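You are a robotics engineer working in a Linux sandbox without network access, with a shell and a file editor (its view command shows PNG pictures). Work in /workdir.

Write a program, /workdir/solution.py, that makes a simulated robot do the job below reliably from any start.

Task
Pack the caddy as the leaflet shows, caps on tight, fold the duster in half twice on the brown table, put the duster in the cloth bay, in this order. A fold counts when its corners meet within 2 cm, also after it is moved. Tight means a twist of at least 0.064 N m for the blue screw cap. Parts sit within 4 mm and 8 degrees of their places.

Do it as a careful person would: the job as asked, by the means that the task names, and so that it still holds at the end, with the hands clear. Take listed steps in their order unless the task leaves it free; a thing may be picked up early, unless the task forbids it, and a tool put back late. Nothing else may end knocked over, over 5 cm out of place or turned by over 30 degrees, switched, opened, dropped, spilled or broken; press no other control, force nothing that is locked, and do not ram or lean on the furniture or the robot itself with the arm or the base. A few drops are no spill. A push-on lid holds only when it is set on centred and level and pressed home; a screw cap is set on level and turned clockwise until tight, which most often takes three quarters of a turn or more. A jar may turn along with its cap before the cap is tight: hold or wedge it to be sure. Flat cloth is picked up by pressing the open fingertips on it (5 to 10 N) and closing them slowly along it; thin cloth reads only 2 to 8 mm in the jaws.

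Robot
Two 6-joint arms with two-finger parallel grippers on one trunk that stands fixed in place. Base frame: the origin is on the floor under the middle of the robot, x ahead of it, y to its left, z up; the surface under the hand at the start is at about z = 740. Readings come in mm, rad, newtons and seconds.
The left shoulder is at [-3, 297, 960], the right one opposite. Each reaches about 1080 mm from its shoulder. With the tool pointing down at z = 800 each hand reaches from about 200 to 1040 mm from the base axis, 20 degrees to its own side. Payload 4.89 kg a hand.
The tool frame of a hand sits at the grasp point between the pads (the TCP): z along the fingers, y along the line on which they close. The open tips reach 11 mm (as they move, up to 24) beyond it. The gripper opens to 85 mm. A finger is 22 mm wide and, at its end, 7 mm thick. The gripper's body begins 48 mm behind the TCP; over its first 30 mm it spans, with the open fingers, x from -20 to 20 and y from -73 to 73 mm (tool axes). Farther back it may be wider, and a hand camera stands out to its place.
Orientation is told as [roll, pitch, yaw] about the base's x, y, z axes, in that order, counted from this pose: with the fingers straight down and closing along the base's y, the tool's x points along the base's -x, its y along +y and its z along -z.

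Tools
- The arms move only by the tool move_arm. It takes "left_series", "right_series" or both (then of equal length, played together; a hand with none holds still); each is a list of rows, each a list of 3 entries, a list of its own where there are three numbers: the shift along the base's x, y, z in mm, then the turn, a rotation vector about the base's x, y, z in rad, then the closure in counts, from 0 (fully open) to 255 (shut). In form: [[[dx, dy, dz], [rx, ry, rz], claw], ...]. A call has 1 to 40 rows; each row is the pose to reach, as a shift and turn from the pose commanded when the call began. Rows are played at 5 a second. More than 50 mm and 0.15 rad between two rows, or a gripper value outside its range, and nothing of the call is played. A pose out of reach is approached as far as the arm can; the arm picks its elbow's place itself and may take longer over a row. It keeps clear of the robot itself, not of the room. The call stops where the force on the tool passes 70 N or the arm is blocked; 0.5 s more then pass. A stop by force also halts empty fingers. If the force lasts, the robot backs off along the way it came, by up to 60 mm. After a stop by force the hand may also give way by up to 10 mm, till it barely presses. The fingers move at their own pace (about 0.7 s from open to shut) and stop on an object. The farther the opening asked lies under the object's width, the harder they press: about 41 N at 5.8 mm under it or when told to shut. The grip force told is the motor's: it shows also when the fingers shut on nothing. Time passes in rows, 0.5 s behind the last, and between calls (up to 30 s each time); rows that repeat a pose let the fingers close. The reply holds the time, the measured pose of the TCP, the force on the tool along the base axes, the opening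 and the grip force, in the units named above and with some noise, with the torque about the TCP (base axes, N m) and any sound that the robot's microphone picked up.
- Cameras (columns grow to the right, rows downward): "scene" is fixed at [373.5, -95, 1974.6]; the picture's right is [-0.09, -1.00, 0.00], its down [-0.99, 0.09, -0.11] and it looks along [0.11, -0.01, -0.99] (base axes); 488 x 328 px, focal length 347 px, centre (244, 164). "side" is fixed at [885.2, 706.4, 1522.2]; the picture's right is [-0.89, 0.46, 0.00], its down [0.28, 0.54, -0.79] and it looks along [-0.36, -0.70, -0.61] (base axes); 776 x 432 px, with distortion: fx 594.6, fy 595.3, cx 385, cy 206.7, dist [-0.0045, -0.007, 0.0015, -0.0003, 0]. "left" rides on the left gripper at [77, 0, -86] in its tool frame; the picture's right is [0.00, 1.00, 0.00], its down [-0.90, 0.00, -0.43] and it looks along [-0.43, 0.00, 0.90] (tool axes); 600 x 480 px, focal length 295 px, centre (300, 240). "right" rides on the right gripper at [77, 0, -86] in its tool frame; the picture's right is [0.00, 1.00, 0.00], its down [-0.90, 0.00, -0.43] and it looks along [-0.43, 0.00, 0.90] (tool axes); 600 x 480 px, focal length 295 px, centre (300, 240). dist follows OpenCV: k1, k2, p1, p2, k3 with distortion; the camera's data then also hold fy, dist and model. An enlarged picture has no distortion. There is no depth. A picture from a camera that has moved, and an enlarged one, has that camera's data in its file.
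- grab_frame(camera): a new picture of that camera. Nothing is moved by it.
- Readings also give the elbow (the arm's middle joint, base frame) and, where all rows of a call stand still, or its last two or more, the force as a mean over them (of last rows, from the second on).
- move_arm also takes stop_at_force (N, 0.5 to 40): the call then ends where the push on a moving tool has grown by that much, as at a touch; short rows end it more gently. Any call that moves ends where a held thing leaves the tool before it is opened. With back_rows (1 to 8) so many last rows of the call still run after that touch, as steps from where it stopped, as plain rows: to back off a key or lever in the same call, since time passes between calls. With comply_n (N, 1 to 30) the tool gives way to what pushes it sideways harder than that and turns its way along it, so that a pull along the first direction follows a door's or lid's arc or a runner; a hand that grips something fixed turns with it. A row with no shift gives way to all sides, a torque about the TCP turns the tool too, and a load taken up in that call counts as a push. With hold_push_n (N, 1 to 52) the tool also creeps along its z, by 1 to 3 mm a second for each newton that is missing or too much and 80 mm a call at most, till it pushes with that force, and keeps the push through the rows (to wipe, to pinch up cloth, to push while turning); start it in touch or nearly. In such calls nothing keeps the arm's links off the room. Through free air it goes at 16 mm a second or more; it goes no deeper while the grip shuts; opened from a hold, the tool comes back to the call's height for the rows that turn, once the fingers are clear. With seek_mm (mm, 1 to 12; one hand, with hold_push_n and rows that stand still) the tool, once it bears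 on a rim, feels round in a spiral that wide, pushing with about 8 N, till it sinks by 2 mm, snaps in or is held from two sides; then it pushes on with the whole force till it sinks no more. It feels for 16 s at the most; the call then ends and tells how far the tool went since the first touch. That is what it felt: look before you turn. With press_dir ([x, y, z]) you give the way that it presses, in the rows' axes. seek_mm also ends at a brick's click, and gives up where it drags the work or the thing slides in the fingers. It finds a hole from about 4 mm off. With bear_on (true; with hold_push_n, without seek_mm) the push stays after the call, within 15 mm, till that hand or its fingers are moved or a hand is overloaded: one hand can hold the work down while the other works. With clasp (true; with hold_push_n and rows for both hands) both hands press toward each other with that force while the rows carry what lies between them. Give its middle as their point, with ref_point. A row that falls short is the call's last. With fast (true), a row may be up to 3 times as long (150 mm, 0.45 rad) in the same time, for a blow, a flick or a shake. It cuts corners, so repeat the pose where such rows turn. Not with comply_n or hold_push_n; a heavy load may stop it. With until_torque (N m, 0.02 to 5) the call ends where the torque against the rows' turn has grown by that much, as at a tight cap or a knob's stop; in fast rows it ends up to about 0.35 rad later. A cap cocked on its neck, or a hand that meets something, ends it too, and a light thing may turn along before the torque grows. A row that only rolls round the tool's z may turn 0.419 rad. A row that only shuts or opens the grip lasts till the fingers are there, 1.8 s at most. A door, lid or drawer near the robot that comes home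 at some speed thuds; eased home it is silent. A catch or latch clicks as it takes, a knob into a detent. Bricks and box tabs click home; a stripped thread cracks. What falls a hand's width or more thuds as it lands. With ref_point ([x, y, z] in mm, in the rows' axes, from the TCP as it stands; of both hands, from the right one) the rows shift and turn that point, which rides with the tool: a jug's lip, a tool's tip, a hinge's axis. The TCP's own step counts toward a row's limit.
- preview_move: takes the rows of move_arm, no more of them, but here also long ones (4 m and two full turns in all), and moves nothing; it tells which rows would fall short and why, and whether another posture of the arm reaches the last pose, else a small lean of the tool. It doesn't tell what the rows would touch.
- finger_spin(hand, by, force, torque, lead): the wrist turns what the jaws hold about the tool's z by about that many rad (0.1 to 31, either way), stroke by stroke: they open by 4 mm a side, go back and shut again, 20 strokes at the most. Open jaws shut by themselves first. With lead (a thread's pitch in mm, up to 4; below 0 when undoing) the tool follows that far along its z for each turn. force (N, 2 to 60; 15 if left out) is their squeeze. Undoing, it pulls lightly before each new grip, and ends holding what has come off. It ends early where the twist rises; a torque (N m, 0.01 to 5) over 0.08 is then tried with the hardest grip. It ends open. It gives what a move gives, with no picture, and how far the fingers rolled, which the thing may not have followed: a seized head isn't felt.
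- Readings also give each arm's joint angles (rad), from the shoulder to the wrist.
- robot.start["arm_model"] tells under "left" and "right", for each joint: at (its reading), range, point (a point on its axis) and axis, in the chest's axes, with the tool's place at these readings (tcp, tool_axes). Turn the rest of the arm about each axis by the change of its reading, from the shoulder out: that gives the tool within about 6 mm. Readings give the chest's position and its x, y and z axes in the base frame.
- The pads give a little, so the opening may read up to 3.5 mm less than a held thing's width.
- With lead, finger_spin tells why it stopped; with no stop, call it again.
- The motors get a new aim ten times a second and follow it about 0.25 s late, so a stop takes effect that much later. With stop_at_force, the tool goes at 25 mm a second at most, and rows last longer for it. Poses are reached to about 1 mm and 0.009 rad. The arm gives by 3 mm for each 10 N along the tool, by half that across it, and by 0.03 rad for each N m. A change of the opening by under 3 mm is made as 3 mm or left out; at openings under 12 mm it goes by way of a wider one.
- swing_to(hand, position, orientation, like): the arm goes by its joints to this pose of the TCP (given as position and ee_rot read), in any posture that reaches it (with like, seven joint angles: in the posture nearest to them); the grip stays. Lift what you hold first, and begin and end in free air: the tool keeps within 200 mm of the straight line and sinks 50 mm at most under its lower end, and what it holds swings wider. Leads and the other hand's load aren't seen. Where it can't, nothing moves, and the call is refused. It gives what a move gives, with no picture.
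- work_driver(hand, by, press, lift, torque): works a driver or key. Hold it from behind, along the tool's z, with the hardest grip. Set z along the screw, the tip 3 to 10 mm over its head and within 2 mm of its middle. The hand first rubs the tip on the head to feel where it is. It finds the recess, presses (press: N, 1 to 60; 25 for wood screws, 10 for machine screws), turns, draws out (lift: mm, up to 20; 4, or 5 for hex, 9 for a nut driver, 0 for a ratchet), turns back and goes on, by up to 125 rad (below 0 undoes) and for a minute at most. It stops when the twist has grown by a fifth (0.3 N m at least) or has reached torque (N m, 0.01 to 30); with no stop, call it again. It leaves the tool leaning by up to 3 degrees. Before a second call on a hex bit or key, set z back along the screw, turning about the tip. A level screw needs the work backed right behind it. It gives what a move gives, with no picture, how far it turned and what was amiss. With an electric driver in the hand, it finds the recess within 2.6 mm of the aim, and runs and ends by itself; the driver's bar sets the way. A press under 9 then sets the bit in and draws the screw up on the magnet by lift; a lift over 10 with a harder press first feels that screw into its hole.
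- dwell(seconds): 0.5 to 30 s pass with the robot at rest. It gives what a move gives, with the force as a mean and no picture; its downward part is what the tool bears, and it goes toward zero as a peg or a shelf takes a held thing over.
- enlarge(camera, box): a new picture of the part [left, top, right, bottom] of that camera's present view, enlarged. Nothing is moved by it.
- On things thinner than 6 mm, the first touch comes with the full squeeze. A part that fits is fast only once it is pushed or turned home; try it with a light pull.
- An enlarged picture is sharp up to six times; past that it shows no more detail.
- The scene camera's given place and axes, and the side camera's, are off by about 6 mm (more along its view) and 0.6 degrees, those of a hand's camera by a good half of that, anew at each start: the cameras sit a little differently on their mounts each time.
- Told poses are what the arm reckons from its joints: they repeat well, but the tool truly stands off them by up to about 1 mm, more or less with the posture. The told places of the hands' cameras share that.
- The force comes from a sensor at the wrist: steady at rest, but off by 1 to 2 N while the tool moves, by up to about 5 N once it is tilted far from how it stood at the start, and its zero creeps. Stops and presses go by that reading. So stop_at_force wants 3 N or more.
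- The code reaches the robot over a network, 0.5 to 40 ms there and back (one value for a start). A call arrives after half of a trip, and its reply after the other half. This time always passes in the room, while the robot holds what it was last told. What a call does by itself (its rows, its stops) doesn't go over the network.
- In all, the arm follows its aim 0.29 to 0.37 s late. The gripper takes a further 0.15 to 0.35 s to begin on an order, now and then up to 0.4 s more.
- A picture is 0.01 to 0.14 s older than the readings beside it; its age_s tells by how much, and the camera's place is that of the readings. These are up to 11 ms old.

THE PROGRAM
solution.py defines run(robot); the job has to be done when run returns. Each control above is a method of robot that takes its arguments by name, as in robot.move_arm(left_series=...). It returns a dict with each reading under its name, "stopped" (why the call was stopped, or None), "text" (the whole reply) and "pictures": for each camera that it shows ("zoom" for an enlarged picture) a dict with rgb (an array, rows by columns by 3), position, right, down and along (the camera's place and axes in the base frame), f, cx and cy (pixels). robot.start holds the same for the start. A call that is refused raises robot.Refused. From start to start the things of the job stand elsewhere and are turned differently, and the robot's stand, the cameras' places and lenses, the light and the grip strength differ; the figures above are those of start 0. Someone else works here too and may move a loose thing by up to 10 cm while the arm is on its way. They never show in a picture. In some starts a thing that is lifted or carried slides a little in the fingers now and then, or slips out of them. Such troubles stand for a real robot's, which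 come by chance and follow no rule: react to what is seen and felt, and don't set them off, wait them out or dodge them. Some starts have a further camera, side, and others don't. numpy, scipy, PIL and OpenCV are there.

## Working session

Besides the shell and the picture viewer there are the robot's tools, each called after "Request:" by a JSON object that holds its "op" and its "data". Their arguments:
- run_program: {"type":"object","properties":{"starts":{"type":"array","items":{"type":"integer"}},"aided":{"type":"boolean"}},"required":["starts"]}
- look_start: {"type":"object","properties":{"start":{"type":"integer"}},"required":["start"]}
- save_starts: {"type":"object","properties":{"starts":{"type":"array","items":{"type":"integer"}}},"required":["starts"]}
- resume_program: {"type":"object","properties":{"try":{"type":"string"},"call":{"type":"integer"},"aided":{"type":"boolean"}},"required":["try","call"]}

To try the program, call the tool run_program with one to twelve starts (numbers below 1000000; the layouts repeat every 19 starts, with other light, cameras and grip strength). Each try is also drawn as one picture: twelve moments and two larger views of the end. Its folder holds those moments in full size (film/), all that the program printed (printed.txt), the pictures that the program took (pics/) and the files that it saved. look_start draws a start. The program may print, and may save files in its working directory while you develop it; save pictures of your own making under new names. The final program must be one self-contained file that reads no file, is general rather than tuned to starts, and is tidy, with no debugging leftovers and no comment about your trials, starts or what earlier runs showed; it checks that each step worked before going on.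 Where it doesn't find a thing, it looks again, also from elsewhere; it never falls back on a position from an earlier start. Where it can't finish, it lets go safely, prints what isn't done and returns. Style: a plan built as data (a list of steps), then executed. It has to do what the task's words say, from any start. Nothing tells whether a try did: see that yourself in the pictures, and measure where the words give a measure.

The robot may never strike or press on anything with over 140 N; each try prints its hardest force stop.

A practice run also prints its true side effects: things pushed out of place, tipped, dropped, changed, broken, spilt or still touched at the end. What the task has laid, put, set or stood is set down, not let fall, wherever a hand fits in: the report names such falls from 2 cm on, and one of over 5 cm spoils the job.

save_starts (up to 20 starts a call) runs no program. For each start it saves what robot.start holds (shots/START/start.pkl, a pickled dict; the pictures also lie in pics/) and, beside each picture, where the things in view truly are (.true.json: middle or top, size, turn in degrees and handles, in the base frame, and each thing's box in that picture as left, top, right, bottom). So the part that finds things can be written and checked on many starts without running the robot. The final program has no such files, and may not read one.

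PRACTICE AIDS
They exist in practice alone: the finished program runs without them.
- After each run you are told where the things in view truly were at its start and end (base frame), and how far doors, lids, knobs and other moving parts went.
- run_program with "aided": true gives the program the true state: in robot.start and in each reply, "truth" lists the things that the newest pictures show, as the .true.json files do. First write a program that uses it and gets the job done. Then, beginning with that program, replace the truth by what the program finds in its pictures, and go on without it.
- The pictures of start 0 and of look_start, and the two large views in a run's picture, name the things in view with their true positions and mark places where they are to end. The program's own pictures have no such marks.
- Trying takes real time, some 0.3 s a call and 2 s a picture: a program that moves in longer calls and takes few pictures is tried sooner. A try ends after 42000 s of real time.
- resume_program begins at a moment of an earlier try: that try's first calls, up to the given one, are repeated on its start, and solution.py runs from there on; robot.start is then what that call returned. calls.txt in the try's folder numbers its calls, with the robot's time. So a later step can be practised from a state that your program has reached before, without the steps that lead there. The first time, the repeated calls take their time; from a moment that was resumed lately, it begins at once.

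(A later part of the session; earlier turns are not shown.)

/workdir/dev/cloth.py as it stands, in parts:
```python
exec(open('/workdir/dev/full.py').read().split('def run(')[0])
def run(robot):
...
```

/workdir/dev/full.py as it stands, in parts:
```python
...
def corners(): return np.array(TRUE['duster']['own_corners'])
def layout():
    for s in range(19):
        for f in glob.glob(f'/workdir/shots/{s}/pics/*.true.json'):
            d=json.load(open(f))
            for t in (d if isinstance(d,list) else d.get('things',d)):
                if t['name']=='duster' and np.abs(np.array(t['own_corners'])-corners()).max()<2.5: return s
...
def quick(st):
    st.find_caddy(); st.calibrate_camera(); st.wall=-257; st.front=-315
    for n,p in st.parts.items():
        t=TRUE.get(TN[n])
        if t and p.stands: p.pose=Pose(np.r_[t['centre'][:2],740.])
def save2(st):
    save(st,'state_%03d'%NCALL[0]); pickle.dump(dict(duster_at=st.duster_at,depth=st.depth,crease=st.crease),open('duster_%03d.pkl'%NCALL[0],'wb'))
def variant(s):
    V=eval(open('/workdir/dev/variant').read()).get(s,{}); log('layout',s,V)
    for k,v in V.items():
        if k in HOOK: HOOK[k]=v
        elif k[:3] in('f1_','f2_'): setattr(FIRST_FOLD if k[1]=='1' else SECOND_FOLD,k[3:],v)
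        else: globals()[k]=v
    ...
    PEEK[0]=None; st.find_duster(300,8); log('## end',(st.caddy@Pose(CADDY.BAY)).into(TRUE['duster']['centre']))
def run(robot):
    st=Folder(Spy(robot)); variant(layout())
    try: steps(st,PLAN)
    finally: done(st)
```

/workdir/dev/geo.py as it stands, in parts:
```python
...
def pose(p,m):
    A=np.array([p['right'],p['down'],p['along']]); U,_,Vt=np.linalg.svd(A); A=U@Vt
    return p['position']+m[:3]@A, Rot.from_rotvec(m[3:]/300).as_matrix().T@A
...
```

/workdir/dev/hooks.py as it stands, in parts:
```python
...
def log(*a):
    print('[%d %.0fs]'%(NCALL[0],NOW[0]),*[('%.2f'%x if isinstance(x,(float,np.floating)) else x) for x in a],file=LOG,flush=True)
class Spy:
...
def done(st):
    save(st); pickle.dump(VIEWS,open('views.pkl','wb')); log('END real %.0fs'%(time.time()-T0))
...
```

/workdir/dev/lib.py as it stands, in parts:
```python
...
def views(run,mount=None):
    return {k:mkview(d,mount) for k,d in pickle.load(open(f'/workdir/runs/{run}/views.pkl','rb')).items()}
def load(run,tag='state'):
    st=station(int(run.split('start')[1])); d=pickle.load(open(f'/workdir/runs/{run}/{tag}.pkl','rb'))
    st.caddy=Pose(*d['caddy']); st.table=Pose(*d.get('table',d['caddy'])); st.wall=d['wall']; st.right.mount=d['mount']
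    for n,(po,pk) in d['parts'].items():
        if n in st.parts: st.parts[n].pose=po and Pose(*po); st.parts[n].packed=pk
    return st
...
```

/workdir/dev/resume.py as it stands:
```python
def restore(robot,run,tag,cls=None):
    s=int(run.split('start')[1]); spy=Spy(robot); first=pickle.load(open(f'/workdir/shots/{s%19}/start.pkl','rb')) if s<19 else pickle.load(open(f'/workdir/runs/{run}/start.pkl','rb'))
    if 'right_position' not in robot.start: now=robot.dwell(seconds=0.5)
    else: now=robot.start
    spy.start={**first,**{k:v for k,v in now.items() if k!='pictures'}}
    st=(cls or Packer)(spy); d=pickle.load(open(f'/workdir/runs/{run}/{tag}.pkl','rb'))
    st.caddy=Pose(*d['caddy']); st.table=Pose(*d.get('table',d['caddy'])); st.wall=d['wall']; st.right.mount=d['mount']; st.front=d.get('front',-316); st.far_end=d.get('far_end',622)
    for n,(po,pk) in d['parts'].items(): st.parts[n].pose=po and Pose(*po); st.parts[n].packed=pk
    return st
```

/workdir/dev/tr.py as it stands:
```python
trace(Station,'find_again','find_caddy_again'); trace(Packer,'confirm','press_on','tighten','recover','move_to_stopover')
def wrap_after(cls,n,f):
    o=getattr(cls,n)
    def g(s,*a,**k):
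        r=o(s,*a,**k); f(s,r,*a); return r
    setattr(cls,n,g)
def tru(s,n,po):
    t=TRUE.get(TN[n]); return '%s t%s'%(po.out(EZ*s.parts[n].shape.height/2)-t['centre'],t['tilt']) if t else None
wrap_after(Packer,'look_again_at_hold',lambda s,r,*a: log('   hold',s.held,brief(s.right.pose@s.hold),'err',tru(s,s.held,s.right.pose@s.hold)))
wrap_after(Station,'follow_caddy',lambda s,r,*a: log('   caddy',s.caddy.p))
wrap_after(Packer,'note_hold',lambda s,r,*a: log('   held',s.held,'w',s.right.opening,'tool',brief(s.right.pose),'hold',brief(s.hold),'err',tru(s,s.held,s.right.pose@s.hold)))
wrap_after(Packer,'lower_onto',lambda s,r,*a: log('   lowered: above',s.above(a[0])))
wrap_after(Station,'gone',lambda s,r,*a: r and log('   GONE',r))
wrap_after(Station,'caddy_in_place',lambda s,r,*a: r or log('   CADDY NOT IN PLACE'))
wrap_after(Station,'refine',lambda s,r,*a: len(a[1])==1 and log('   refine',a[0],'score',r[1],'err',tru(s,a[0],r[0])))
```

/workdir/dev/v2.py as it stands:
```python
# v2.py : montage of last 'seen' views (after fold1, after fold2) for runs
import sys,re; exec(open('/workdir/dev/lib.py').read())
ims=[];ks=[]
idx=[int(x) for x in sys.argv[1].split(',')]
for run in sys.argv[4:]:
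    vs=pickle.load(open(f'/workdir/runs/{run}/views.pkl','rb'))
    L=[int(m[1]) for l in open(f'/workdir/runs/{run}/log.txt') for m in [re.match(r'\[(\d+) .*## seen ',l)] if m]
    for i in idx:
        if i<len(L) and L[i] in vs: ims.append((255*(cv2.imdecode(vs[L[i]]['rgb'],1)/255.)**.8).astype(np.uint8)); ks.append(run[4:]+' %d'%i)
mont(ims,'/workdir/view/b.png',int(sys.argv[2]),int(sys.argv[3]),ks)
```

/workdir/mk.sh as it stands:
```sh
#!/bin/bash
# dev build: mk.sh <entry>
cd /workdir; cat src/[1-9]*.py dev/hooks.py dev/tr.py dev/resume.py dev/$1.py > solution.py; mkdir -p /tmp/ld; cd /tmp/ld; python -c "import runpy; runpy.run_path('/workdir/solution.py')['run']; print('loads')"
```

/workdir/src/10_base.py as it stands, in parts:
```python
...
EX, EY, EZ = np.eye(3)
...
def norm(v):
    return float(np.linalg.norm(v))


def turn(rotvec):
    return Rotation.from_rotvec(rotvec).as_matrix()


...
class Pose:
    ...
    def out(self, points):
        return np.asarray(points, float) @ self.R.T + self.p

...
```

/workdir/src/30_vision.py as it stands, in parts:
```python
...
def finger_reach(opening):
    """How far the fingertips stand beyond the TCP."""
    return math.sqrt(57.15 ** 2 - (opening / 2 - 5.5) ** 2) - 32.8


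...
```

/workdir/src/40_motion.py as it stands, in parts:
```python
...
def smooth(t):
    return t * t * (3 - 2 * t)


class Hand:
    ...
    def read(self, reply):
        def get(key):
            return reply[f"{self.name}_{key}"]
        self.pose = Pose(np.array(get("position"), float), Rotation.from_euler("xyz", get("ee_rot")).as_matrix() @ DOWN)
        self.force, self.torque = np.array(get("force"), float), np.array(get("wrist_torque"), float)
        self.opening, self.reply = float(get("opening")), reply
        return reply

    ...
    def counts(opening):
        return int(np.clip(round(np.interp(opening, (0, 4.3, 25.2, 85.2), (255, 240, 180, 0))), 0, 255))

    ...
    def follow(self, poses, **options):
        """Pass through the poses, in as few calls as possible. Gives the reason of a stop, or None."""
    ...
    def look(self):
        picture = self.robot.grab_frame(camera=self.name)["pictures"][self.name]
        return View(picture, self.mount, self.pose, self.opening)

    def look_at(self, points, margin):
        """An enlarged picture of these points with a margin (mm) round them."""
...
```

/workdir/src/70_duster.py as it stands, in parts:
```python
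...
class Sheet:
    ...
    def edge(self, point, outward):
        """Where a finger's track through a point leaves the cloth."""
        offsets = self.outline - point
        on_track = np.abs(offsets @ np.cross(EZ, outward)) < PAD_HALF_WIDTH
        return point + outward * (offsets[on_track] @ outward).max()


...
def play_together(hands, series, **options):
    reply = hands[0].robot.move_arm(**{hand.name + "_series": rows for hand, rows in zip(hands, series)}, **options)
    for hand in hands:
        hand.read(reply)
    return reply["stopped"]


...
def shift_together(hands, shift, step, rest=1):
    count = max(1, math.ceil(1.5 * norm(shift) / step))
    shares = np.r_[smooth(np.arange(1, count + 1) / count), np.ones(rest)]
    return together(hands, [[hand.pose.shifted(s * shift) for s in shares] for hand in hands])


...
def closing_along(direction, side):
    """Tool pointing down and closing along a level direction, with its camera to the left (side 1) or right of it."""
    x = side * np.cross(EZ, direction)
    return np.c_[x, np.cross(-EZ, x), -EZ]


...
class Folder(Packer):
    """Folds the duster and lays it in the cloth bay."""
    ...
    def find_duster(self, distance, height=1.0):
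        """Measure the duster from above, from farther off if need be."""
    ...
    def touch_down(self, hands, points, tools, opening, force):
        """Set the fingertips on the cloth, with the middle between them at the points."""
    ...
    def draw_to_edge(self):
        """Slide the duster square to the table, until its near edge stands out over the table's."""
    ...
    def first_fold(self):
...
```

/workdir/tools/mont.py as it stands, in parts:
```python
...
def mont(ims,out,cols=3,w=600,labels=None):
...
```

```bash
cd /workdir; cat > tools/cl.sh <<'E'
#!/bin/bash
cd /workdir; for r in runs/$1_*; do echo "== $r $(grep -h '] layout' $r/log.txt | cut -d' ' -f5-)"; grep -h "## \|\] hook \|FAILED" $r/log.txt | sed 's/  */ /g; s/, /,/g; s/ open [0-9.]*//; s/## //; s/release_corners/rel/; s/draw_into_bay/tow/' | cut -d' ' -f3- | sed -n "${2:-1,\$}p" | cut -c1-120; done
E
tools/cl.sh 030; grep -A4 "in half again" runs/030_*/log.txt | grep hold_push | sed 's/  */ /g' | cut -c1-170; python dev/v2.py 2,3 4 480 030_start3 030_start12
```

```text
== runs/030_start12 {'f2_tilt': 14}
seen 3d 462 c1 [-238,272,1] rel [[323,1,0],[316,324,0],[-8,323,1]] top 743 w 84.80
seen 3d 461 c1 [-334,279,-6] rel [[321,-7,7],[322,316,7],[-1,323,3]] top 743 w 85.10
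seen 3d 324 c1 [-330,278,-3] rel [[-12,8,-6],[2,322,13],[-2,324,2]] top 757 w 84.50
seen 3d 299 c1 [-332,257,-6] rel [[-11,8,-7],[26,61,11],[-16,299,-1]] top 771 w 84.80
hook 256.98 [ 0.26 0.72 -0.64] [0.22 0.6 0.77] 54.83 [-327. 278.05 -16. ]
hook 3d 299 c1 [-332,257,-6] rel [[-11,8,-7],[26,61,11],[-16,299,-1]] top 771 w 54.70
hook 3d 299 c1 [-332,257,-6] rel [[-11,8,-7],[26,61,11],[-16,299,-1]] top 771 w 54.70
hook 3d 299 c1 [-332,257,-6] rel [[-11,8,-7],[26,61,11],[-16,299,-1]] top 771 w 54.70
hook 3d 294 c1 [-333,262,0] rel [[-14,8,-3],[27,56,5],[-15,294,-7]] top 771 w 54.70
hook 3d 295 c1 [-331,262,17] rel [[-15,6,-1],[25,56,-11],[-17,294,-24]] top 771 w 54.70
hook 3d 292 c1 [-331,263,18] rel [[-14,5,1],[23,52,-13],[-20,290,-27]] top 771 w 2.60
tow 3d 277 c1 [42,20,41] rel [[0,-19,-2],[-244,109,-30],[-205,132,-36]] top 801 w 2.90
rel 3d 280 c1 [46,22,41] rel [[0,-20,0],[-248,107,-30],[-209,130,-37]] top 801 w 14.40
rel 3d 293 c1 [64,22,31] rel [[-2,-19,0],[-266,107,-20],[-226,130,-27]] top 800 w 14.40
rel 3d 297 c1 [73,21,16] rel [[-7,-20,1],[-275,108,-5],[-235,131,-12]] top 800 w 14.40
seen 3d 297 c1 [73,21,16] rel [[-7,-20,1],[-275,108,-5],[-235,131,-12]] top 800 w 85.10
end [-76.21 24.13 15.17]
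== runs/030_start3 {'f2_tilt': 7}
seen 3d 462 c1 [-208,240,1] rel [[323,14,0],[303,336,0],[-20,323,1]] top 743 w 85.10
seen 3d 460 c1 [-333,281,-7] rel [[321,-8,8],[321,315,8],[-1,321,3]] top 743 w 84.70
seen 3d 323 c1 [-328,280,-1] rel [[-11,6,7],[2,322,9],[-3,323,1]] top 757 w 85.10
seen 3d 293 c1 [-329,270,-2] rel [[-10,5,3],[11,24,18],[-18,292,-18]] top 775 w 85.10
hook 270.01 [ 0.26 0.72 -0.64] [0.22 0.6 0.77] 54.83 [-327. 291.08 -16. ]
hook 3d 293 c1 [-329,270,-2] rel [[-10,5,3],[11,24,18],[-18,292,-18]] top 775 w 55.10
hook 3d 293 c1 [-329,270,-2] rel [[-10,5,3],[11,24,18],[-18,292,-18]] top 775 w 55.10
hook 3d 293 c1 [-329,270,-2] rel [[-10,5,3],[11,24,18],[-18,292,-18]] top 775 w 55.10
hook 3d 292 c1 [-329,271,1] rel [[-10,4,0],[11,23,15],[-18,291,-21]] top 775 w 55.10
hook 3d 291 c1 [-326,274,16] rel [[-11,3,1],[9,20,1],[-21,288,-36]] top 775 w 55.10
hook 3d 291 c1 [-326,274,19] rel [[-11,4,1],[9,16,-13],[-18,287,-47]] top 775 w 2.20
tow 3d 279 c1 [42,24,41] rel [[-1,-15,-1],[-265,76,7],[-254,78,29]] top 810 w 3.00
rel 3d 281 c1 [48,31,39] rel [[-3,-15,2],[-271,69,9],[-260,71,31]] top 810 w 14.40
rel 3d 299 c1 [67,29,24] rel [[-3,-15,2],[-287,74,28],[-274,75,49]] top 813 w 14.40
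rel 3d 300 c1 [69,28,20] rel [[-5,-12,7],[-289,75,32],[-276,77,53]] top 813 w 14.40
seen 3d 300 c1 [69,28,20] rel [[-5,-12,7],[-289,75,32],[-276,77,53]] top 813 w 84.40
end [-86.53 13.73 20.47]
runs/030_start12/log.txt-[44 148s] move_arm {'hold_push_n': 7.0, 'press_dir': [0, 0, -1]} -> [505.1 72.1 767.4] F [-2.1 2.5 6.9] Tz 0.02 w 42.20
runs/030_start12/log.txt-[45 151s] move_arm {'hold_push_n': 7.0, 'press_dir': [0, 0, -1]} -> [505.4 49.5 765.4] F [0.6 2.5 6. ] Tz -0.01 w 1.90
runs/030_start3/log.txt-[46 155s] move_arm {'hold_push_n': 7.0, 'press_dir': [0, 0, -1]} -> [506. 171.5 764. ] F [-1.9 1. 7.4] Tz 0.00 w 42.90
runs/030_start3/log.txt-[47 158s] move_arm {'hold_push_n': 7.0, 'press_dir': [0, 0, -1]} -> [507. 149.5 765.6] F [-0.8 1.8 6.1] Tz -0.01 w 3.30
```

View /workdir/view/b.png

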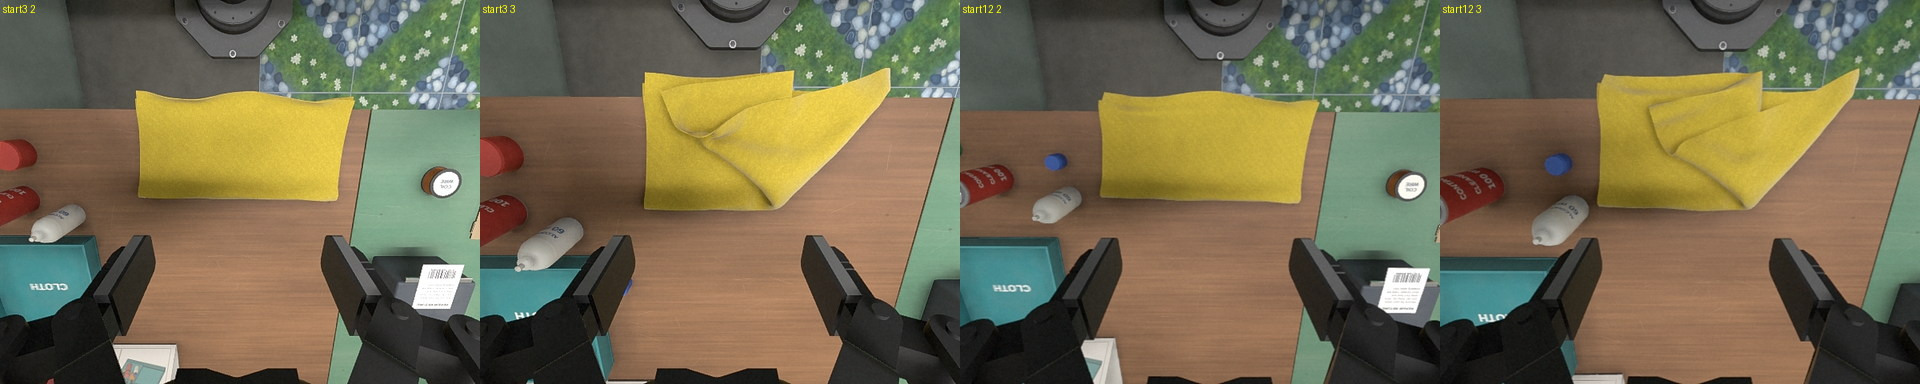

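```bash
cd /workdir && cat > dev/pin.py <<'E'
exec(open('/workdir/dev/full.py').read().split('def run(')[0])
def pinch_test(st,tilt=0,W=42,out=3,F=7,inset=80,grow=0,share=1.0):
    h=st.right; sheet=st.find_duster(330,4); point,toward=st.crease
    way,point=np.cross(EZ,toward),point+toward*(st.depth/2-inset); edge=sheet.edge(point,-way)
    c0=corners(); R=closing_along(way,-1); ax=np.cross(way,EZ); lean=ax*math.radians(tilt)
    st.touch_down([h],[edge+way*(W/2-out)],[turn(lean)@R],W,F); tq=h.torque@ax/max(h.force[2],1)*1000; z0=h.pose.p[2]-finger_reach(W)-st.table_z
    n=int(W/7)+3; claws=np.r_[np.linspace(h.claw,255,n+1)[1:],255,255]
    rows=[[(way*min(i/(n-1),1)*(share*W/2+1+math.radians(grow)*-24)).tolist(),(ax*math.radians(grow)*min(i/(n-1),1)).tolist(),int(k)] for i,k in enumerate(claws)]
    play_together([h],[rows],hold_push_n=F,press_dir=[0,0,-1]); h.claw=255; w=h.opening; z1=h.pose.p[2]-finger_reach(w)-st.table_z
    h.look_at(np.array([h.pose.out(EZ*15)]),45); k1=NCALL[0]; c1=corners()
    a=h.pose; L=323-2*W-22
    path=[Pose(a.p+way*L*smooth(t)+EZ*(100*math.sin(math.pi*t)**.9+18*smooth(t)),a.R) for t in np.linspace(0,1,24)[1:15]]
    h.follow(path+path[-1:]); h.look(); c2=corners()
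    d=lambda c,i:'(%d,%d,%d)'%((c[i]-c0[i])@ax,(c[i]-c0[i])@way,c[i][2]-740)
    log('## T',dict(tilt=tilt,W=W,out=out,F=F,inset=inset,grow=grow,share=share).values(),'off %d'%((c0[3]-c0[0])@way),'arm %d z %.1f %.1f w %.1f %.1f'%(tq,z0,z1,w,h.opening),'slid %d'%((c1[1]-c0[1])@way),'c0',d(c2,0),'c3',d(c2,3),'OK' if norm(c2[0]-c2[3])<30 else 'BAD',k1)
    back=[Pose(x.p-way*22*(i/14)+EZ*12*(i/14),x.R) for i,x in enumerate(path[::-1]+[a])]
    h.follow(back); h.claw=h.counts(20); shift_together([h],0*EZ,1,4); shift_together([h],-way*45,8); shift_together([h],90*EZ,35,0)
    return norm(c2[0]-c2[3])<30
def run(robot):
    st=Folder(Spy(robot)); V=eval(open('/workdir/dev/variant').read())[layout()]
    try:
        quick(st); st.draw_to_edge(); st.first_fold(); save2(st)
        for v in V: pinch_test(st,**v)
    finally: done(st)
E
python - <<'E'
A=[dict(),dict(tilt=2),dict(tilt=3.5),dict(tilt=2,grow=4),dict(F=12),dict(W=52,tilt=1.5),dict(out=-5),dict(tilt=-2),dict(share=.5,tilt=2),dict(F=12,tilt=2)]
V={s:[A[(2*i+3*k)%len(A)] if k else A[(i+1)%len(A)] for k in range(5)] for i,s in enumerate((0,1,2,3,4,7))}
open('/workdir/dev/variant','w').write(repr(V))
for s,v in V.items(): print(s,v)
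E
./mk.sh pin
```

```text
0 [{'tilt': 2}, {'tilt': 2, 'grow': 4}, {'out': -5}, {'F': 12, 'tilt': 2}, {'tilt': 3.5}]
1 [{'tilt': 3.5}, {'W': 52, 'tilt': 1.5}, {'share': 0.5, 'tilt': 2}, {'tilt': 2}, {'F': 12}]
2 [{'tilt': 2, 'grow': 4}, {'tilt': -2}, {}, {'tilt': 2, 'grow': 4}, {'out': -5}]
3 [{'F': 12}, {'F': 12, 'tilt': 2}, {'tilt': 3.5}, {'W': 52, 'tilt': 1.5}, {'share': 0.5, 'tilt': 2}]
4 [{'W': 52, 'tilt': 1.5}, {'tilt': 2}, {'F': 12}, {'tilt': -2}, {}]
7 [{'out': -5}, {'tilt': 2, 'grow': 4}, {'out': -5}, {'F': 12, 'tilt': 2}, {'tilt': 3.5}]
loads
```

Request:
{"op": "run_program", "data": {"starts": [0,1,2,3,4,7], "aided": true}}

```text
start 0: the program crashed; ended at 195 s after 72 calls; force stops 0; side effects: none; picture: runs/031_start0/film.png
truly, at the start (base frame, mm): dropper bottle middle [524.0, -175.0, 785.0], turned 159.0 degrees; red spray can middle [521.0, -246.0, 793.0], turned -53.0 degrees; dust blower middle [550.0, -386.0, 796.0], turned -77.0 degrees; polish jar middle [549.0, -483.0, 764.0], turned -93.0 degrees; swab tube middle [526.0, -563.0, 778.0], turned -131.0 degrees; soft dusting brush middle [442.0, -434.0, 759.0], turned -2.0 degrees; stiff flux brush middle [478.0, -435.0, 759.0], turned -2.0 degrees; blue screw cap middle [465.0, -153.0, 750.0], turned -114.0 degrees; red snap cap middle [433.0, -266.0, 755.0], turned -157.0 degrees; green push cap middle [587.0, -145.0, 748.0], turned 104.0 degrees; duster middle [630.0, 72.0, 741.0], its own corners [[440.0, 213.0, 742.0], [489.0, -107.0, 741.0], [809.0, -63.0, 741.0], [760.0, 256.0, 741.0]], 100% lying open; brown table top [744.0, -170.0, 740.0], turned -90.0 degrees; cloth bay top [709.0, -283.0, 746.0], turned -90.0 degrees; brush rest middle [461.0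, -420.0, 749.0], turned -92.0 degrees; teal caddy middle [709.0, -360.0, 766.0], turned -90.0 degrees; label middle [652.0, 375.0, 815.0], turned -90.0 degrees
truly, at the end (base frame, mm): dropper bottle middle [524.0, -175.0, 785.0], turned 159.0 degrees; red spray can middle [521.0, -246.0, 793.0], turned -53.0 degrees; dust blower middle [550.0, -386.0, 796.0], turned -77.0 degrees; polish jar middle [549.0, -483.0, 764.0], turned -93.0 degrees; swab tube middle [526.0, -563.0, 778.0], turned -131.0 degrees; soft dusting brush middle [442.0, -434.0, 759.0], turned -2.0 degrees; stiff flux brush middle [478.0, -435.0, 759.0], turned -2.0 degrees; blue screw cap middle [465.0, -153.0, 750.0], turned -114.0 degrees; red snap cap middle [433.0, -266.0, 755.0], turned -157.0 degrees; green push cap middle [587.0, -145.0, 748.0], turned 104.0 degrees; duster middle [446.0, 135.0, 742.0], its own corners [[393.0, 302.0, 742.0], [375.0, -19.0, 721.0], [361.0, -15.0, 726.0], [387.0, 300.0, 743.0]], 49% lying open; brown table top [744.0, -170.0, 740.0], turned -90.0 degrees; cloth bay top [709.0, -283.0, 746.0], turned -90.0 degrees; wire reel middle [504.0, 395.0, 750.0], turned -90.0 degrees; label middle [652.0, 375.0, 815.0], turned -90.0 degrees; mailer right inner wall middle [556.0, 511.0, 741.0], turned to 0.0 degrees (shut 90.0, open 0.0)
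truly, parts that move: mailer right inner wall turns from 90 (shut) to 0 (open) degrees: 0 at the start, 0 to 0 on the way, 0 at the end
Traceback (most recent call last):
  File "solution.py", line 1899, in run
    for v in V: pinch_test(st,**v)
                ~~~~~~~~~~^^^^^^^^
  File "solution.py", line 1879, in pinch_test
    h=st.right; sheet=st.find_duster(330,4); point,toward=st.crease
                      ~~~~~~~~~~~~~~^^^^^^^
  File "solution.py", line 1857, in g
    r=o(s,*a,**k); f(s,r,*a); return r
  File "solution.py", line 1617, in find_duster
    raise Failed("the duster was not found")
<run_path>.Failed: the duster was not found

start 1: the program crashed; ended at 176 s after 59 calls; force stops 0; side effects: none; picture: runs/031_start1/film.png
truly, at the start (base frame, mm): dropper bottle middle [515.0, -220.0, 785.0], turned 104.0 degrees; red spray can middle [499.0, -285.0, 793.0], turned -97.0 degrees; dust blower middle [504.0, -374.0, 796.0], turned -99.0 degrees; polish jar middle [503.0, -467.0, 764.0], turned -89.0 degrees; swab tube middle [515.0, -548.0, 778.0], turned -178.0 degrees; soft dusting brush middle [380.0, -454.0, 759.0], turned 5.0 degrees; stiff flux brush middle [416.0, -451.0, 759.0], turned 5.0 degrees; blue screw cap middle [461.0, -177.0, 750.0], turned -1.0 degrees; red snap cap middle [403.0, -265.0, 755.0], turned -92.0 degrees; green push cap middle [402.0, -334.0, 748.0], turned 150.0 degrees; duster middle [589.0, 70.0, 741.0], its own corners [[439.0, 253.0, 742.0], [410.0, -69.0, 741.0], [731.0, -105.0, 741.0], [760.0, 216.0, 741.0]], 100% lying open; brown table top [694.0, -170.0, 740.0], turned -90.0 degrees; cloth bay top [659.0, -283.0, 746.0], turned -90.0 degrees; brush rest middle [397.0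, -438.0, 749.0], turned -85.0 degrees; teal caddy middle [659.0, -360.0, 766.0], turned -90.0 degrees; label middle [602.0, 375.0, 815.0], turned -90.0 degrees
truly, at the end (base frame, mm): dropper bottle middle [515.0, -220.0, 785.0], turned 104.0 degrees; red spray can middle [499.0, -285.0, 793.0], turned -97.0 degrees; dust blower middle [504.0, -374.0, 796.0], turned -99.0 degrees; polish jar middle [503.0, -467.0, 764.0], turned -89.0 degrees; swab tube middle [515.0, -548.0, 778.0], turned -178.0 degrees; soft dusting brush middle [380.0, -454.0, 759.0], turned 5.0 degrees; stiff flux brush middle [416.0, -451.0, 759.0], turned 5.0 degrees; blue screw cap middle [461.0, -177.0, 750.0], turned -1.0 degrees; red snap cap middle [403.0, -265.0, 755.0], turned -92.0 degrees; green push cap middle [402.0, -334.0, 748.0], turned 150.0 degrees; duster middle [404.0, 87.0, 743.0], its own corners [[334.0, 253.0, 741.0], [329.0, -69.0, 738.0], [314.0, -63.0, 738.0], [336.0, 254.0, 743.0]], 52% lying open; brown table top [694.0, -170.0, 740.0], turned -90.0 degrees; cloth bay top [659.0, -283.0, 746.0], turned -90.0 degrees; wire reel middle [454.0, 395.0, 750.0], turned -90.0 degrees; label middle [602.0, 375.0, 815.0], turned -90.0 degrees; label feeder middle [645.0, 375.0, 777.0], turned -90.0 degrees
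truly, parts that move: mailer right inner wall turns from 90 (shut) to 0 (open) degrees: 0 at the start, 0 to 0 on the way, 0 at the end
Traceback (most recent call last):
  File "solution.py", line 1899, in run
    for v in V: pinch_test(st,**v)
                ~~~~~~~~~~^^^^^^^^
  File "solution.py", line 1879, in pinch_test
    h=st.right; sheet=st.find_duster(330,4); point,toward=st.crease
                      ~~~~~~~~~~~~~~^^^^^^^
  File "solution.py", line 1857, in g
    r=o(s,*a,**k); f(s,r,*a); return r
  File "solution.py", line 1617, in find_duster
    raise Failed("the duster was not found")
<run_path>.Failed: the duster was not found

start 2: the program crashed; ended at 230 s after 85 calls; force stops 0; side effects: kit cloth on the floor; picture: runs/031_start2/film.png
truly, at the start (base frame, mm): dropper bottle middle [447.0, -169.0, 785.0], turned -148.0 degrees; red spray can middle [425.0, -260.0, 793.0], turned -79.0 degrees; dust blower middle [445.0, -377.0, 796.0], turned -66.0 degrees; polish jar middle [442.0, -506.0, 764.0], turned -73.0 degrees; swab tube middle [500.0, -574.0, 778.0], turned 102.0 degrees; soft dusting brush middle [337.0, -445.0, 759.0], turned 5.0 degrees; stiff flux brush middle [373.0, -442.0, 759.0], turned 5.0 degrees; blue screw cap middle [382.0, -158.0, 750.0], turned 176.0 degrees; red snap cap middle [341.0, -270.0, 755.0], turned -101.0 degrees; green push cap middle [371.0, -337.0, 748.0], turned -84.0 degrees; duster middle [538.0, 67.0, 741.0], its own corners [[350.0, 212.0, 742.0], [394.0, -109.0, 741.0], [715.0, -72.0, 741.0], [671.0, 249.0, 741.0]], 100% lying open; brown table top [644.0, -170.0, 740.0], turned -90.0 degrees; cloth bay top [609.0, -283.0, 746.0], turned -90.0 degrees; brush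 rest middle [355.0, -428.0, 749.0], turned -85.0 degrees; teal caddy middle [609.0, -360.0, 766.0], turned -90.0 degrees; cleaning kit leaflet middle [859.0, -245.0, 873.0], turned -87.0 degrees
truly, at the end (base frame, mm): dropper bottle middle [447.0, -169.0, 785.0], turned -148.0 degrees; red spray can middle [425.0, -260.0, 793.0], turned -79.0 degrees; dust blower middle [445.0, -377.0, 796.0], turned -66.0 degrees; polish jar middle [442.0, -506.0, 764.0], turned -73.0 degrees; swab tube middle [500.0, -574.0, 778.0], turned 102.0 degrees; soft dusting brush middle [337.0, -445.0, 759.0], turned 5.0 degrees; stiff flux brush middle [373.0, -442.0, 759.0], turned 5.0 degrees; blue screw cap middle [382.0, -158.0, 750.0], turned 176.0 degrees; red snap cap middle [341.0, -270.0, 755.0], turned -101.0 degrees; green push cap middle [371.0, -337.0, 748.0], turned -84.0 degrees; duster middle [282.0, 345.0, 18.0], its own corners [[335.0, 299.0, 13.0], [306.0, 475.0, 2.0], [257.0, 371.0, 3.0], [187.0, 391.0, 1.0]], 26% lying open; brown table top [644.0, -170.0, 740.0], turned -90.0 degrees; cloth bay top [609.0, -283.0, 746.0], turned -90.0 degrees; wire reel middle [404.0, 395.0, 750.0], turned -90.0 degrees; label middle [552.0, 375.0, 815.0], turned -90.0 degrees; mailer right inner wall middle [456.0, 511.0, 741.0], turned to 0.0 degrees (shut 90.0, open 0.0)
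truly, parts that move: mailer right inner wall turns from 90 (shut) to 0 (open) degrees: 0 at the start, 0 to 0 on the way, 0 at the end
Traceback (most recent call last):
  File "solution.py", line 1899, in run
    for v in V: pinch_test(st,**v)
                ~~~~~~~~~~^^^^^^^^
  File "solution.py", line 1879, in pinch_test
    h=st.right; sheet=st.find_duster(330,4); point,toward=st.crease
                      ~~~~~~~~~~~~~~^^^^^^^
  File "solution.py", line 1857, in g
    r=o(s,*a,**k); f(s,r,*a); return r
  File "solution.py", line 1617, in find_duster
    raise Failed("the duster was not found")
<run_path>.Failed: the duster was not found

start 3: the program ran to its end; ended at 283 s after 106 calls; force stops 0; side effects: none; picture: runs/031_start3/film.png
truly, at the start (base frame, mm): dropper bottle middle [615.0, -258.0, 785.0], turned -92.0 degrees; red spray can middle [586.0, -331.0, 793.0], turned -90.0 degrees; dust blower middle [604.0, -444.0, 796.0], turned -102.0 degrees; polish jar middle [602.0, -536.0, 764.0], turned -87.0 degrees; swab tube middle [499.0, -617.0, 778.0], turned -28.0 degrees; soft dusting brush middle [486.0, -509.0, 759.0], turned 0.0 degrees; stiff flux brush middle [522.0, -509.0, 759.0], turned 0.0 degrees; blue screw cap middle [699.0, -194.0, 750.0], turned -167.0 degrees; red snap cap middle [510.0, -319.0, 755.0], turned 51.0 degrees; green push cap middle [527.0, -398.0, 748.0], turned 42.0 degrees; duster middle [707.0, -5.0, 741.0], its own corners [[530.0, 153.0, 742.0], [550.0, -170.0, 741.0], [873.0, -156.0, 741.0], [853.0, 166.0, 741.0]], 100% lying open; brown table top [794.0, -220.0, 740.0], turned -90.0 degrees; cloth bay top [759.0, -333.0, 746.0], turned -90.0 degrees; brush rest middle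 [505.0, -494.0, 749.0], turned -90.0 degrees; label middle [702.0, 325.0, 815.0], turned -90.0 degrees; wire reel middle [554.0, 345.0, 750.0], turned -90.0 degrees
truly, at the end (base frame, mm): dropper bottle middle [615.0, -258.0, 785.0], turned -92.0 degrees; red spray can middle [586.0, -331.0, 793.0], turned -90.0 degrees; dust blower middle [604.0, -444.0, 796.0], turned -102.0 degrees; polish jar middle [602.0, -536.0, 764.0], turned -87.0 degrees; swab tube middle [499.0, -617.0, 778.0], turned -28.0 degrees; soft dusting brush middle [486.0, -509.0, 759.0], turned 0.0 degrees; stiff flux brush middle [522.0, -509.0, 759.0], turned 0.0 degrees; blue screw cap middle [699.0, -194.0, 750.0], turned -167.0 degrees; red snap cap middle [510.0, -319.0, 755.0], turned 51.0 degrees; green push cap middle [527.0, -398.0, 748.0], turned 42.0 degrees; duster middle [492.0, 180.0, 740.0], its own corners [[460.0, 349.0, 741.0], [429.0, 34.0, 697.0], [421.0, 43.0, 687.0], [447.0, 354.0, 742.0]], 48% lying open; brown table top [794.0, -220.0, 740.0], turned -90.0 degrees; cloth bay top [759.0, -333.0, 746.0], turned -90.0 degrees; wire reel middle [554.0, 345.0, 750.0], turned -90.0 degrees; mailer right inner wall middle [606.0, 461.0, 741.0], turned to 0.0 degrees (shut 90.0, open 0.0); label middle [702.0, 325.0, 815.0], turned -90.0 degrees
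truly, parts that move: mailer right front ear turns from 90 (shut) to 0 (open) degrees: -0 at the start, -0 to -0 on the way, -0 at the end; mailer right inner wall turns from 90 (shut) to 0 (open) degrees: 0 at the start, 0 to 0 on the way, 0 at the end; mailer right wall top turns from 90 (shut) to 0 (open) degrees: 0 at the start, 0 to 0 on the way, 0 at the end

start 4: the program crashed; ended at 252 s after 97 calls; force stops 0; side effects: none; picture: runs/031_start4/film.png
truly, at the start (base frame, mm): dropper bottle middle [474.0, -166.0, 785.0], turned 12.0 degrees; red spray can middle [602.0, -267.0, 793.0], turned -123.0 degrees; dust blower middle [589.0, -367.0, 796.0], turned -97.0 degrees; polish jar middle [593.0, -482.0, 764.0], turned -112.0 degrees; swab tube middle [577.0, -556.0, 778.0], turned -37.0 degrees; soft dusting brush middle [494.0, -460.0, 759.0], turned 0.0 degrees; stiff flux brush middle [530.0, -460.0, 759.0], turned 0.0 degrees; blue screw cap middle [538.0, -230.0, 750.0], turned 104.0 degrees; red snap cap middle [593.0, -157.0, 755.0], turned -96.0 degrees; green push cap middle [526.0, -328.0, 748.0], turned -92.0 degrees; duster middle [669.0, 82.0, 741.0], its own corners [[504.0, 251.0, 742.0], [503.0, -72.0, 741.0], [826.0, -80.0, 741.0], [827.0, 243.0, 741.0]], 100% lying open; brown table top [794.0, -170.0, 740.0], turned -90.0 degrees; cloth bay top [759.0, -283.0, 746.0], turned -90.0 degrees; brush rest middle [513.0, -445.0, 749.0], turned -90.0 degrees; teal caddy middle [759.0, -360.0, 766.0], turned -90.0 degrees
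truly, at the end (base frame, mm): dropper bottle middle [474.0, -166.0, 785.0], turned 12.0 degrees; red spray can middle [602.0, -267.0, 793.0], turned -123.0 degrees; dust blower middle [589.0, -367.0, 796.0], turned -97.0 degrees; polish jar middle [593.0, -482.0, 764.0], turned -112.0 degrees; swab tube middle [577.0, -556.0, 778.0], turned -37.0 degrees; soft dusting brush middle [494.0, -460.0, 759.0], turned 0.0 degrees; stiff flux brush middle [530.0, -460.0, 759.0], turned 0.0 degrees; blue screw cap middle [538.0, -230.0, 750.0], turned 104.0 degrees; red snap cap middle [593.0, -157.0, 755.0], turned -96.0 degrees; green push cap middle [526.0, -328.0, 748.0], turned -92.0 degrees; duster middle [510.0, 213.0, 743.0], its own corners [[439.0, 377.0, 741.0], [432.0, 54.0, 740.0], [422.0, 66.0, 749.0], [455.0, 383.0, 741.0]], 50% lying open; brown table top [794.0, -170.0, 740.0], turned -90.0 degrees; cloth bay top [759.0, -283.0, 746.0], turned -90.0 degrees; wire reel middle [554.0, 395.0, 750.0], turned -90.0 degrees; label middle [702.0, 375.0, 815.0], turned -90.0 degrees; mailer right inner wall middle [606.0, 511.0, 741.0], turned to 0.0 degrees (shut 90.0, open 0.0)
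truly, parts that move: mailer right inner wall turns from 90 (shut) to 0 (open) degrees: 0 at the start, 0 to 0 on the way, 0 at the end
Traceback (most recent call last):
  File "solution.py", line 1899, in run
    for v in V: pinch_test(st,**v)
                ~~~~~~~~~~^^^^^^^^
  File "solution.py", line 1879, in pinch_test
    h=st.right; sheet=st.find_duster(330,4); point,toward=st.crease
                      ~~~~~~~~~~~~~~^^^^^^^
  File "solution.py", line 1857, in g
    r=o(s,*a,**k); f(s,r,*a); return r
  File "solution.py", line 1617, in find_duster
    raise Failed("the duster was not found")
<run_path>.Failed: the duster was not found

start 7: the program crashed; ended at 254 s after 98 calls; force stops 0; side effects: none; picture: runs/031_start7/film.png
truly, at the start (base frame, mm): dropper bottle middle [461.0, -157.0, 785.0], turned -103.0 degrees; red spray can middle [311.0, -93.0, 793.0], turned 116.0 degrees; dust blower middle [427.0, -336.0, 796.0], turned -159.0 degrees; polish jar middle [452.0, -419.0, 764.0], turned -75.0 degrees; swab tube middle [486.0, -579.0, 778.0], turned 178.0 degrees; soft dusting brush middle [340.0, -473.0, 759.0], turned -8.0 degrees; stiff flux brush middle [376.0, -478.0, 759.0], turned -8.0 degrees; blue screw cap middle [468.0, -216.0, 750.0], turned -124.0 degrees; red snap cap middle [345.0, -271.0, 755.0], turned 174.0 degrees; green push cap middle [337.0, -332.0, 748.0], turned 151.0 degrees; duster middle [533.0, 80.0, 741.0], its own corners [[368.0, 249.0, 742.0], [367.0, -74.0, 741.0], [690.0, -82.0, 741.0], [691.0, 241.0, 741.0]], 100% lying open; brown table top [644.0, -170.0, 740.0], turned -90.0 degrees; cloth bay top [609.0, -283.0, 746.0], turned -90.0 degrees; brush rest middle [361.0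, -461.0, 749.0], turned -98.0 degrees; teal caddy middle [609.0, -360.0, 766.0], turned -90.0 degrees; cleaning kit leaflet middle [830.0, -310.0, 873.0], turned -89.0 degrees
truly, at the end (base frame, mm): dropper bottle middle [461.0, -157.0, 785.0], turned -103.0 degrees; red spray can middle [311.0, -93.0, 793.0], turned 116.0 degrees; dust blower middle [427.0, -336.0, 796.0], turned -159.0 degrees; polish jar middle [452.0, -419.0, 764.0], turned -75.0 degrees; swab tube middle [486.0, -579.0, 778.0], turned 178.0 degrees; soft dusting brush middle [340.0, -473.0, 759.0], turned -8.0 degrees; stiff flux brush middle [376.0, -478.0, 759.0], turned -8.0 degrees; blue screw cap middle [468.0, -216.0, 750.0], turned -124.0 degrees; red snap cap middle [345.0, -271.0, 755.0], turned 174.0 degrees; green push cap middle [337.0, -332.0, 748.0], turned 151.0 degrees; duster middle [338.0, 171.0, 742.0], its own corners [[270.0, 167.0, 706.0], [285.0, 8.0, 734.0], [266.0, 44.0, 704.0], [306.0, 353.0, 741.0]], 46% lying open; brown table top [644.0, -170.0, 740.0], turned -90.0 degrees; cloth bay top [609.0, -283.0, 746.0], turned -90.0 degrees; wire reel middle [404.0, 395.0, 750.0], turned -90.0 degrees; label middle [552.0, 375.0, 815.0], turned -90.0 degrees; mailer right inner wall middle [456.0, 511.0, 741.0], turned to 0.0 degrees (shut 90.0, open 0.0)
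truly, parts that move: mailer right inner wall turns from 90 (shut) to 0 (open) degrees: 0 at the start, 0 to 0 on the way, 0 at the end
Traceback (most recent call last):
  File "solution.py", line 1899, in run
    for v in V: pinch_test(st,**v)
                ~~~~~~~~~~^^^^^^^^
  File "solution.py", line 1879, in pinch_test
    h=st.right; sheet=st.find_duster(330,4); point,toward=st.crease
                      ~~~~~~~~~~~~~~^^^^^^^
  File "solution.py", line 1857, in g
    r=o(s,*a,**k); f(s,r,*a); return r
  File "solution.py", line 1617, in find_duster
    raise Failed("the duster was not found")
<run_path>.Failed: the duster was not found
```

```bash
cd /workdir; for r in runs/031_*; do echo $r; grep -h "## T" $r/log.txt | sed 's/dict_values//; s/  */ /g' | cut -d' ' -f5- ; done; cat > dev/v3.py <<'E'
import sys,re; exec(open('/workdir/dev/lib.py').read())
ims=[];ks=[]
for run in sys.argv[4:]:
    vs=pickle.load(open(f'/workdir/runs/{run}/views.pkl','rb'))
    for j,l in enumerate([l for l in open(f'/workdir/runs/{run}/log.txt') if '## T' in l][:int(sys.argv[1])]):
        for k in (int(l.split()[-1]),int(l.split()[0][1:])):
            ims.append((255*(cv2.imdecode(vs[k]['rgb'],1)/255.)**.7).astype(np.uint8)); ks.append(run[4:]+' %d %s'%(j,l.split()[-2]))
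mont(ims,'/workdir/view/b.png',int(sys.argv[2]),int(sys.argv[3]),ks)
E
python dev/v3.py 1 4 480 $(ls runs | grep ^031)
```

```text
runs/031_start0
([2, 42, 3, 7, 80, 0, 1.0]) off 0 arm 26 z 1.0 2.5 w 3.1 2.9 slid -5 c0 (-34,142,110) c3 (-32,189,139) BAD 48
([2, 42, 3, 7, 80, 4, 1.0]) off 2 arm 31 z 1.4 1.5 w 3.6 3.6 slid -6 c0 (-37,159,86) c3 (-29,149,110) OK 61
runs/031_start1
([3.5, 42, 3, 7, 80, 0, 1.0]) off 0 arm -21 z 1.1 1.4 w 7.0 6.3 slid -2 c0 (-18,153,94) c3 (-14,157,103) OK 48
runs/031_start2
([2, 42, 3, 7, 80, 4, 1.0]) off 4 arm -14 z 1.0 1.3 w 5.2 2.8 slid -3 c0 (-45,144,97) c3 (-34,133,100) OK 48
([-2, 42, 3, 7, 80, 0, 1.0]) off 3 arm 25 z 2.8 2.4 w 4.9 2.8 slid -4 c0 (-49,146,84) c3 (-40,135,90) OK 61
([0, 42, 3, 7, 80, 0, 1.0]) off -4 arm 8 z 1.7 1.8 w 3.5 3.5 slid -7 c0 (-18,141,97) c3 (-38,140,107) OK 74
runs/031_start3
([0, 42, 3, 12, 80, 0, 1.0]) off 2 arm 33 z 1.6 1.9 w 7.0 5.9 slid -4 c0 (-22,155,84) c3 (-16,154,110) OK 48
([2, 42, 3, 12, 80, 0, 1.0]) off -1 arm 8 z 1.0 1.5 w 8.1 3.7 slid -4 c0 (-11,157,113) c3 (-6,170,123) OK 61
([3.5, 42, 3, 7, 80, 0, 1.0]) off 0 arm -18 z 1.2 1.7 w 8.5 8.1 slid -6 c0 (-35,144,92) c3 (-22,153,125) BAD 74
([1.5, 52, 3, 7, 80, 0, 1.0]) off 0 arm 30 z 1.0 1.9 w 3.7 3.3 slid -7 c0 (-37,153,100) c3 (-27,154,105) OK 87
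([2, 42, 3, 7, 80, 0, 0.5]) off -1 arm 10 z 1.2 1.9 w 3.7 3.3 slid -12 c0 (-12,151,106) c3 (-27,145,109) OK 100
runs/031_start4
([1.5, 52, 3, 7, 80, 0, 1.0]) off 0 arm 23 z 1.1 1.9 w 7.2 3.2 slid -4 c0 (-42,142,97) c3 (-36,139,117) OK 52
([2, 42, 3, 7, 80, 0, 1.0]) off -3 arm 30 z 1.3 1.8 w 4.3 3.6 slid -3 c0 (-27,148,88) c3 (-20,150,106) OK 65
([0, 42, 3, 12, 80, 0, 1.0]) off -5 arm 28 z 1.5 1.8 w 2.9 2.9 slid -4 c0 (-24,147,86) c3 (-17,154,113) OK 78
([-2, 42, 3, 7, 80, 0, 1.0]) off -5 arm 33 z 2.7 2.1 w 4.0 3.6 slid -5 c0 (-20,147,90) c3 (-14,154,117) OK 91
runs/031_start7
([0, 42, -5, 7, 80, 0, 1.0]) off -1 arm -10 z 1.8 2.1 w 3.6 2.4 slid 0 c0 (10,111,-38) c3 (-42,146,102) BAD 48
([2, 42, 3, 7, 80, 4, 1.0]) off -128 arm 33 z 0.8 1.3 w 3.6 3.1 slid -5 c0 (14,73,-2) c3 (-20,166,91) BAD 61
([0, 42, -5, 7, 80, 0, 1.0]) off -173 arm 19 z 1.6 1.8 w 3.1 3.1 slid -3 c0 (14,31,9) c3 (-50,168,105) BAD 74
([2, 42, 3, 12, 80, 0, 1.0]) off -163 arm 18 z 0.8 1.5 w 2.9 2.4 slid -2 c0 (-17,0,-46) c3 (-32,159,102) BAD 87
```

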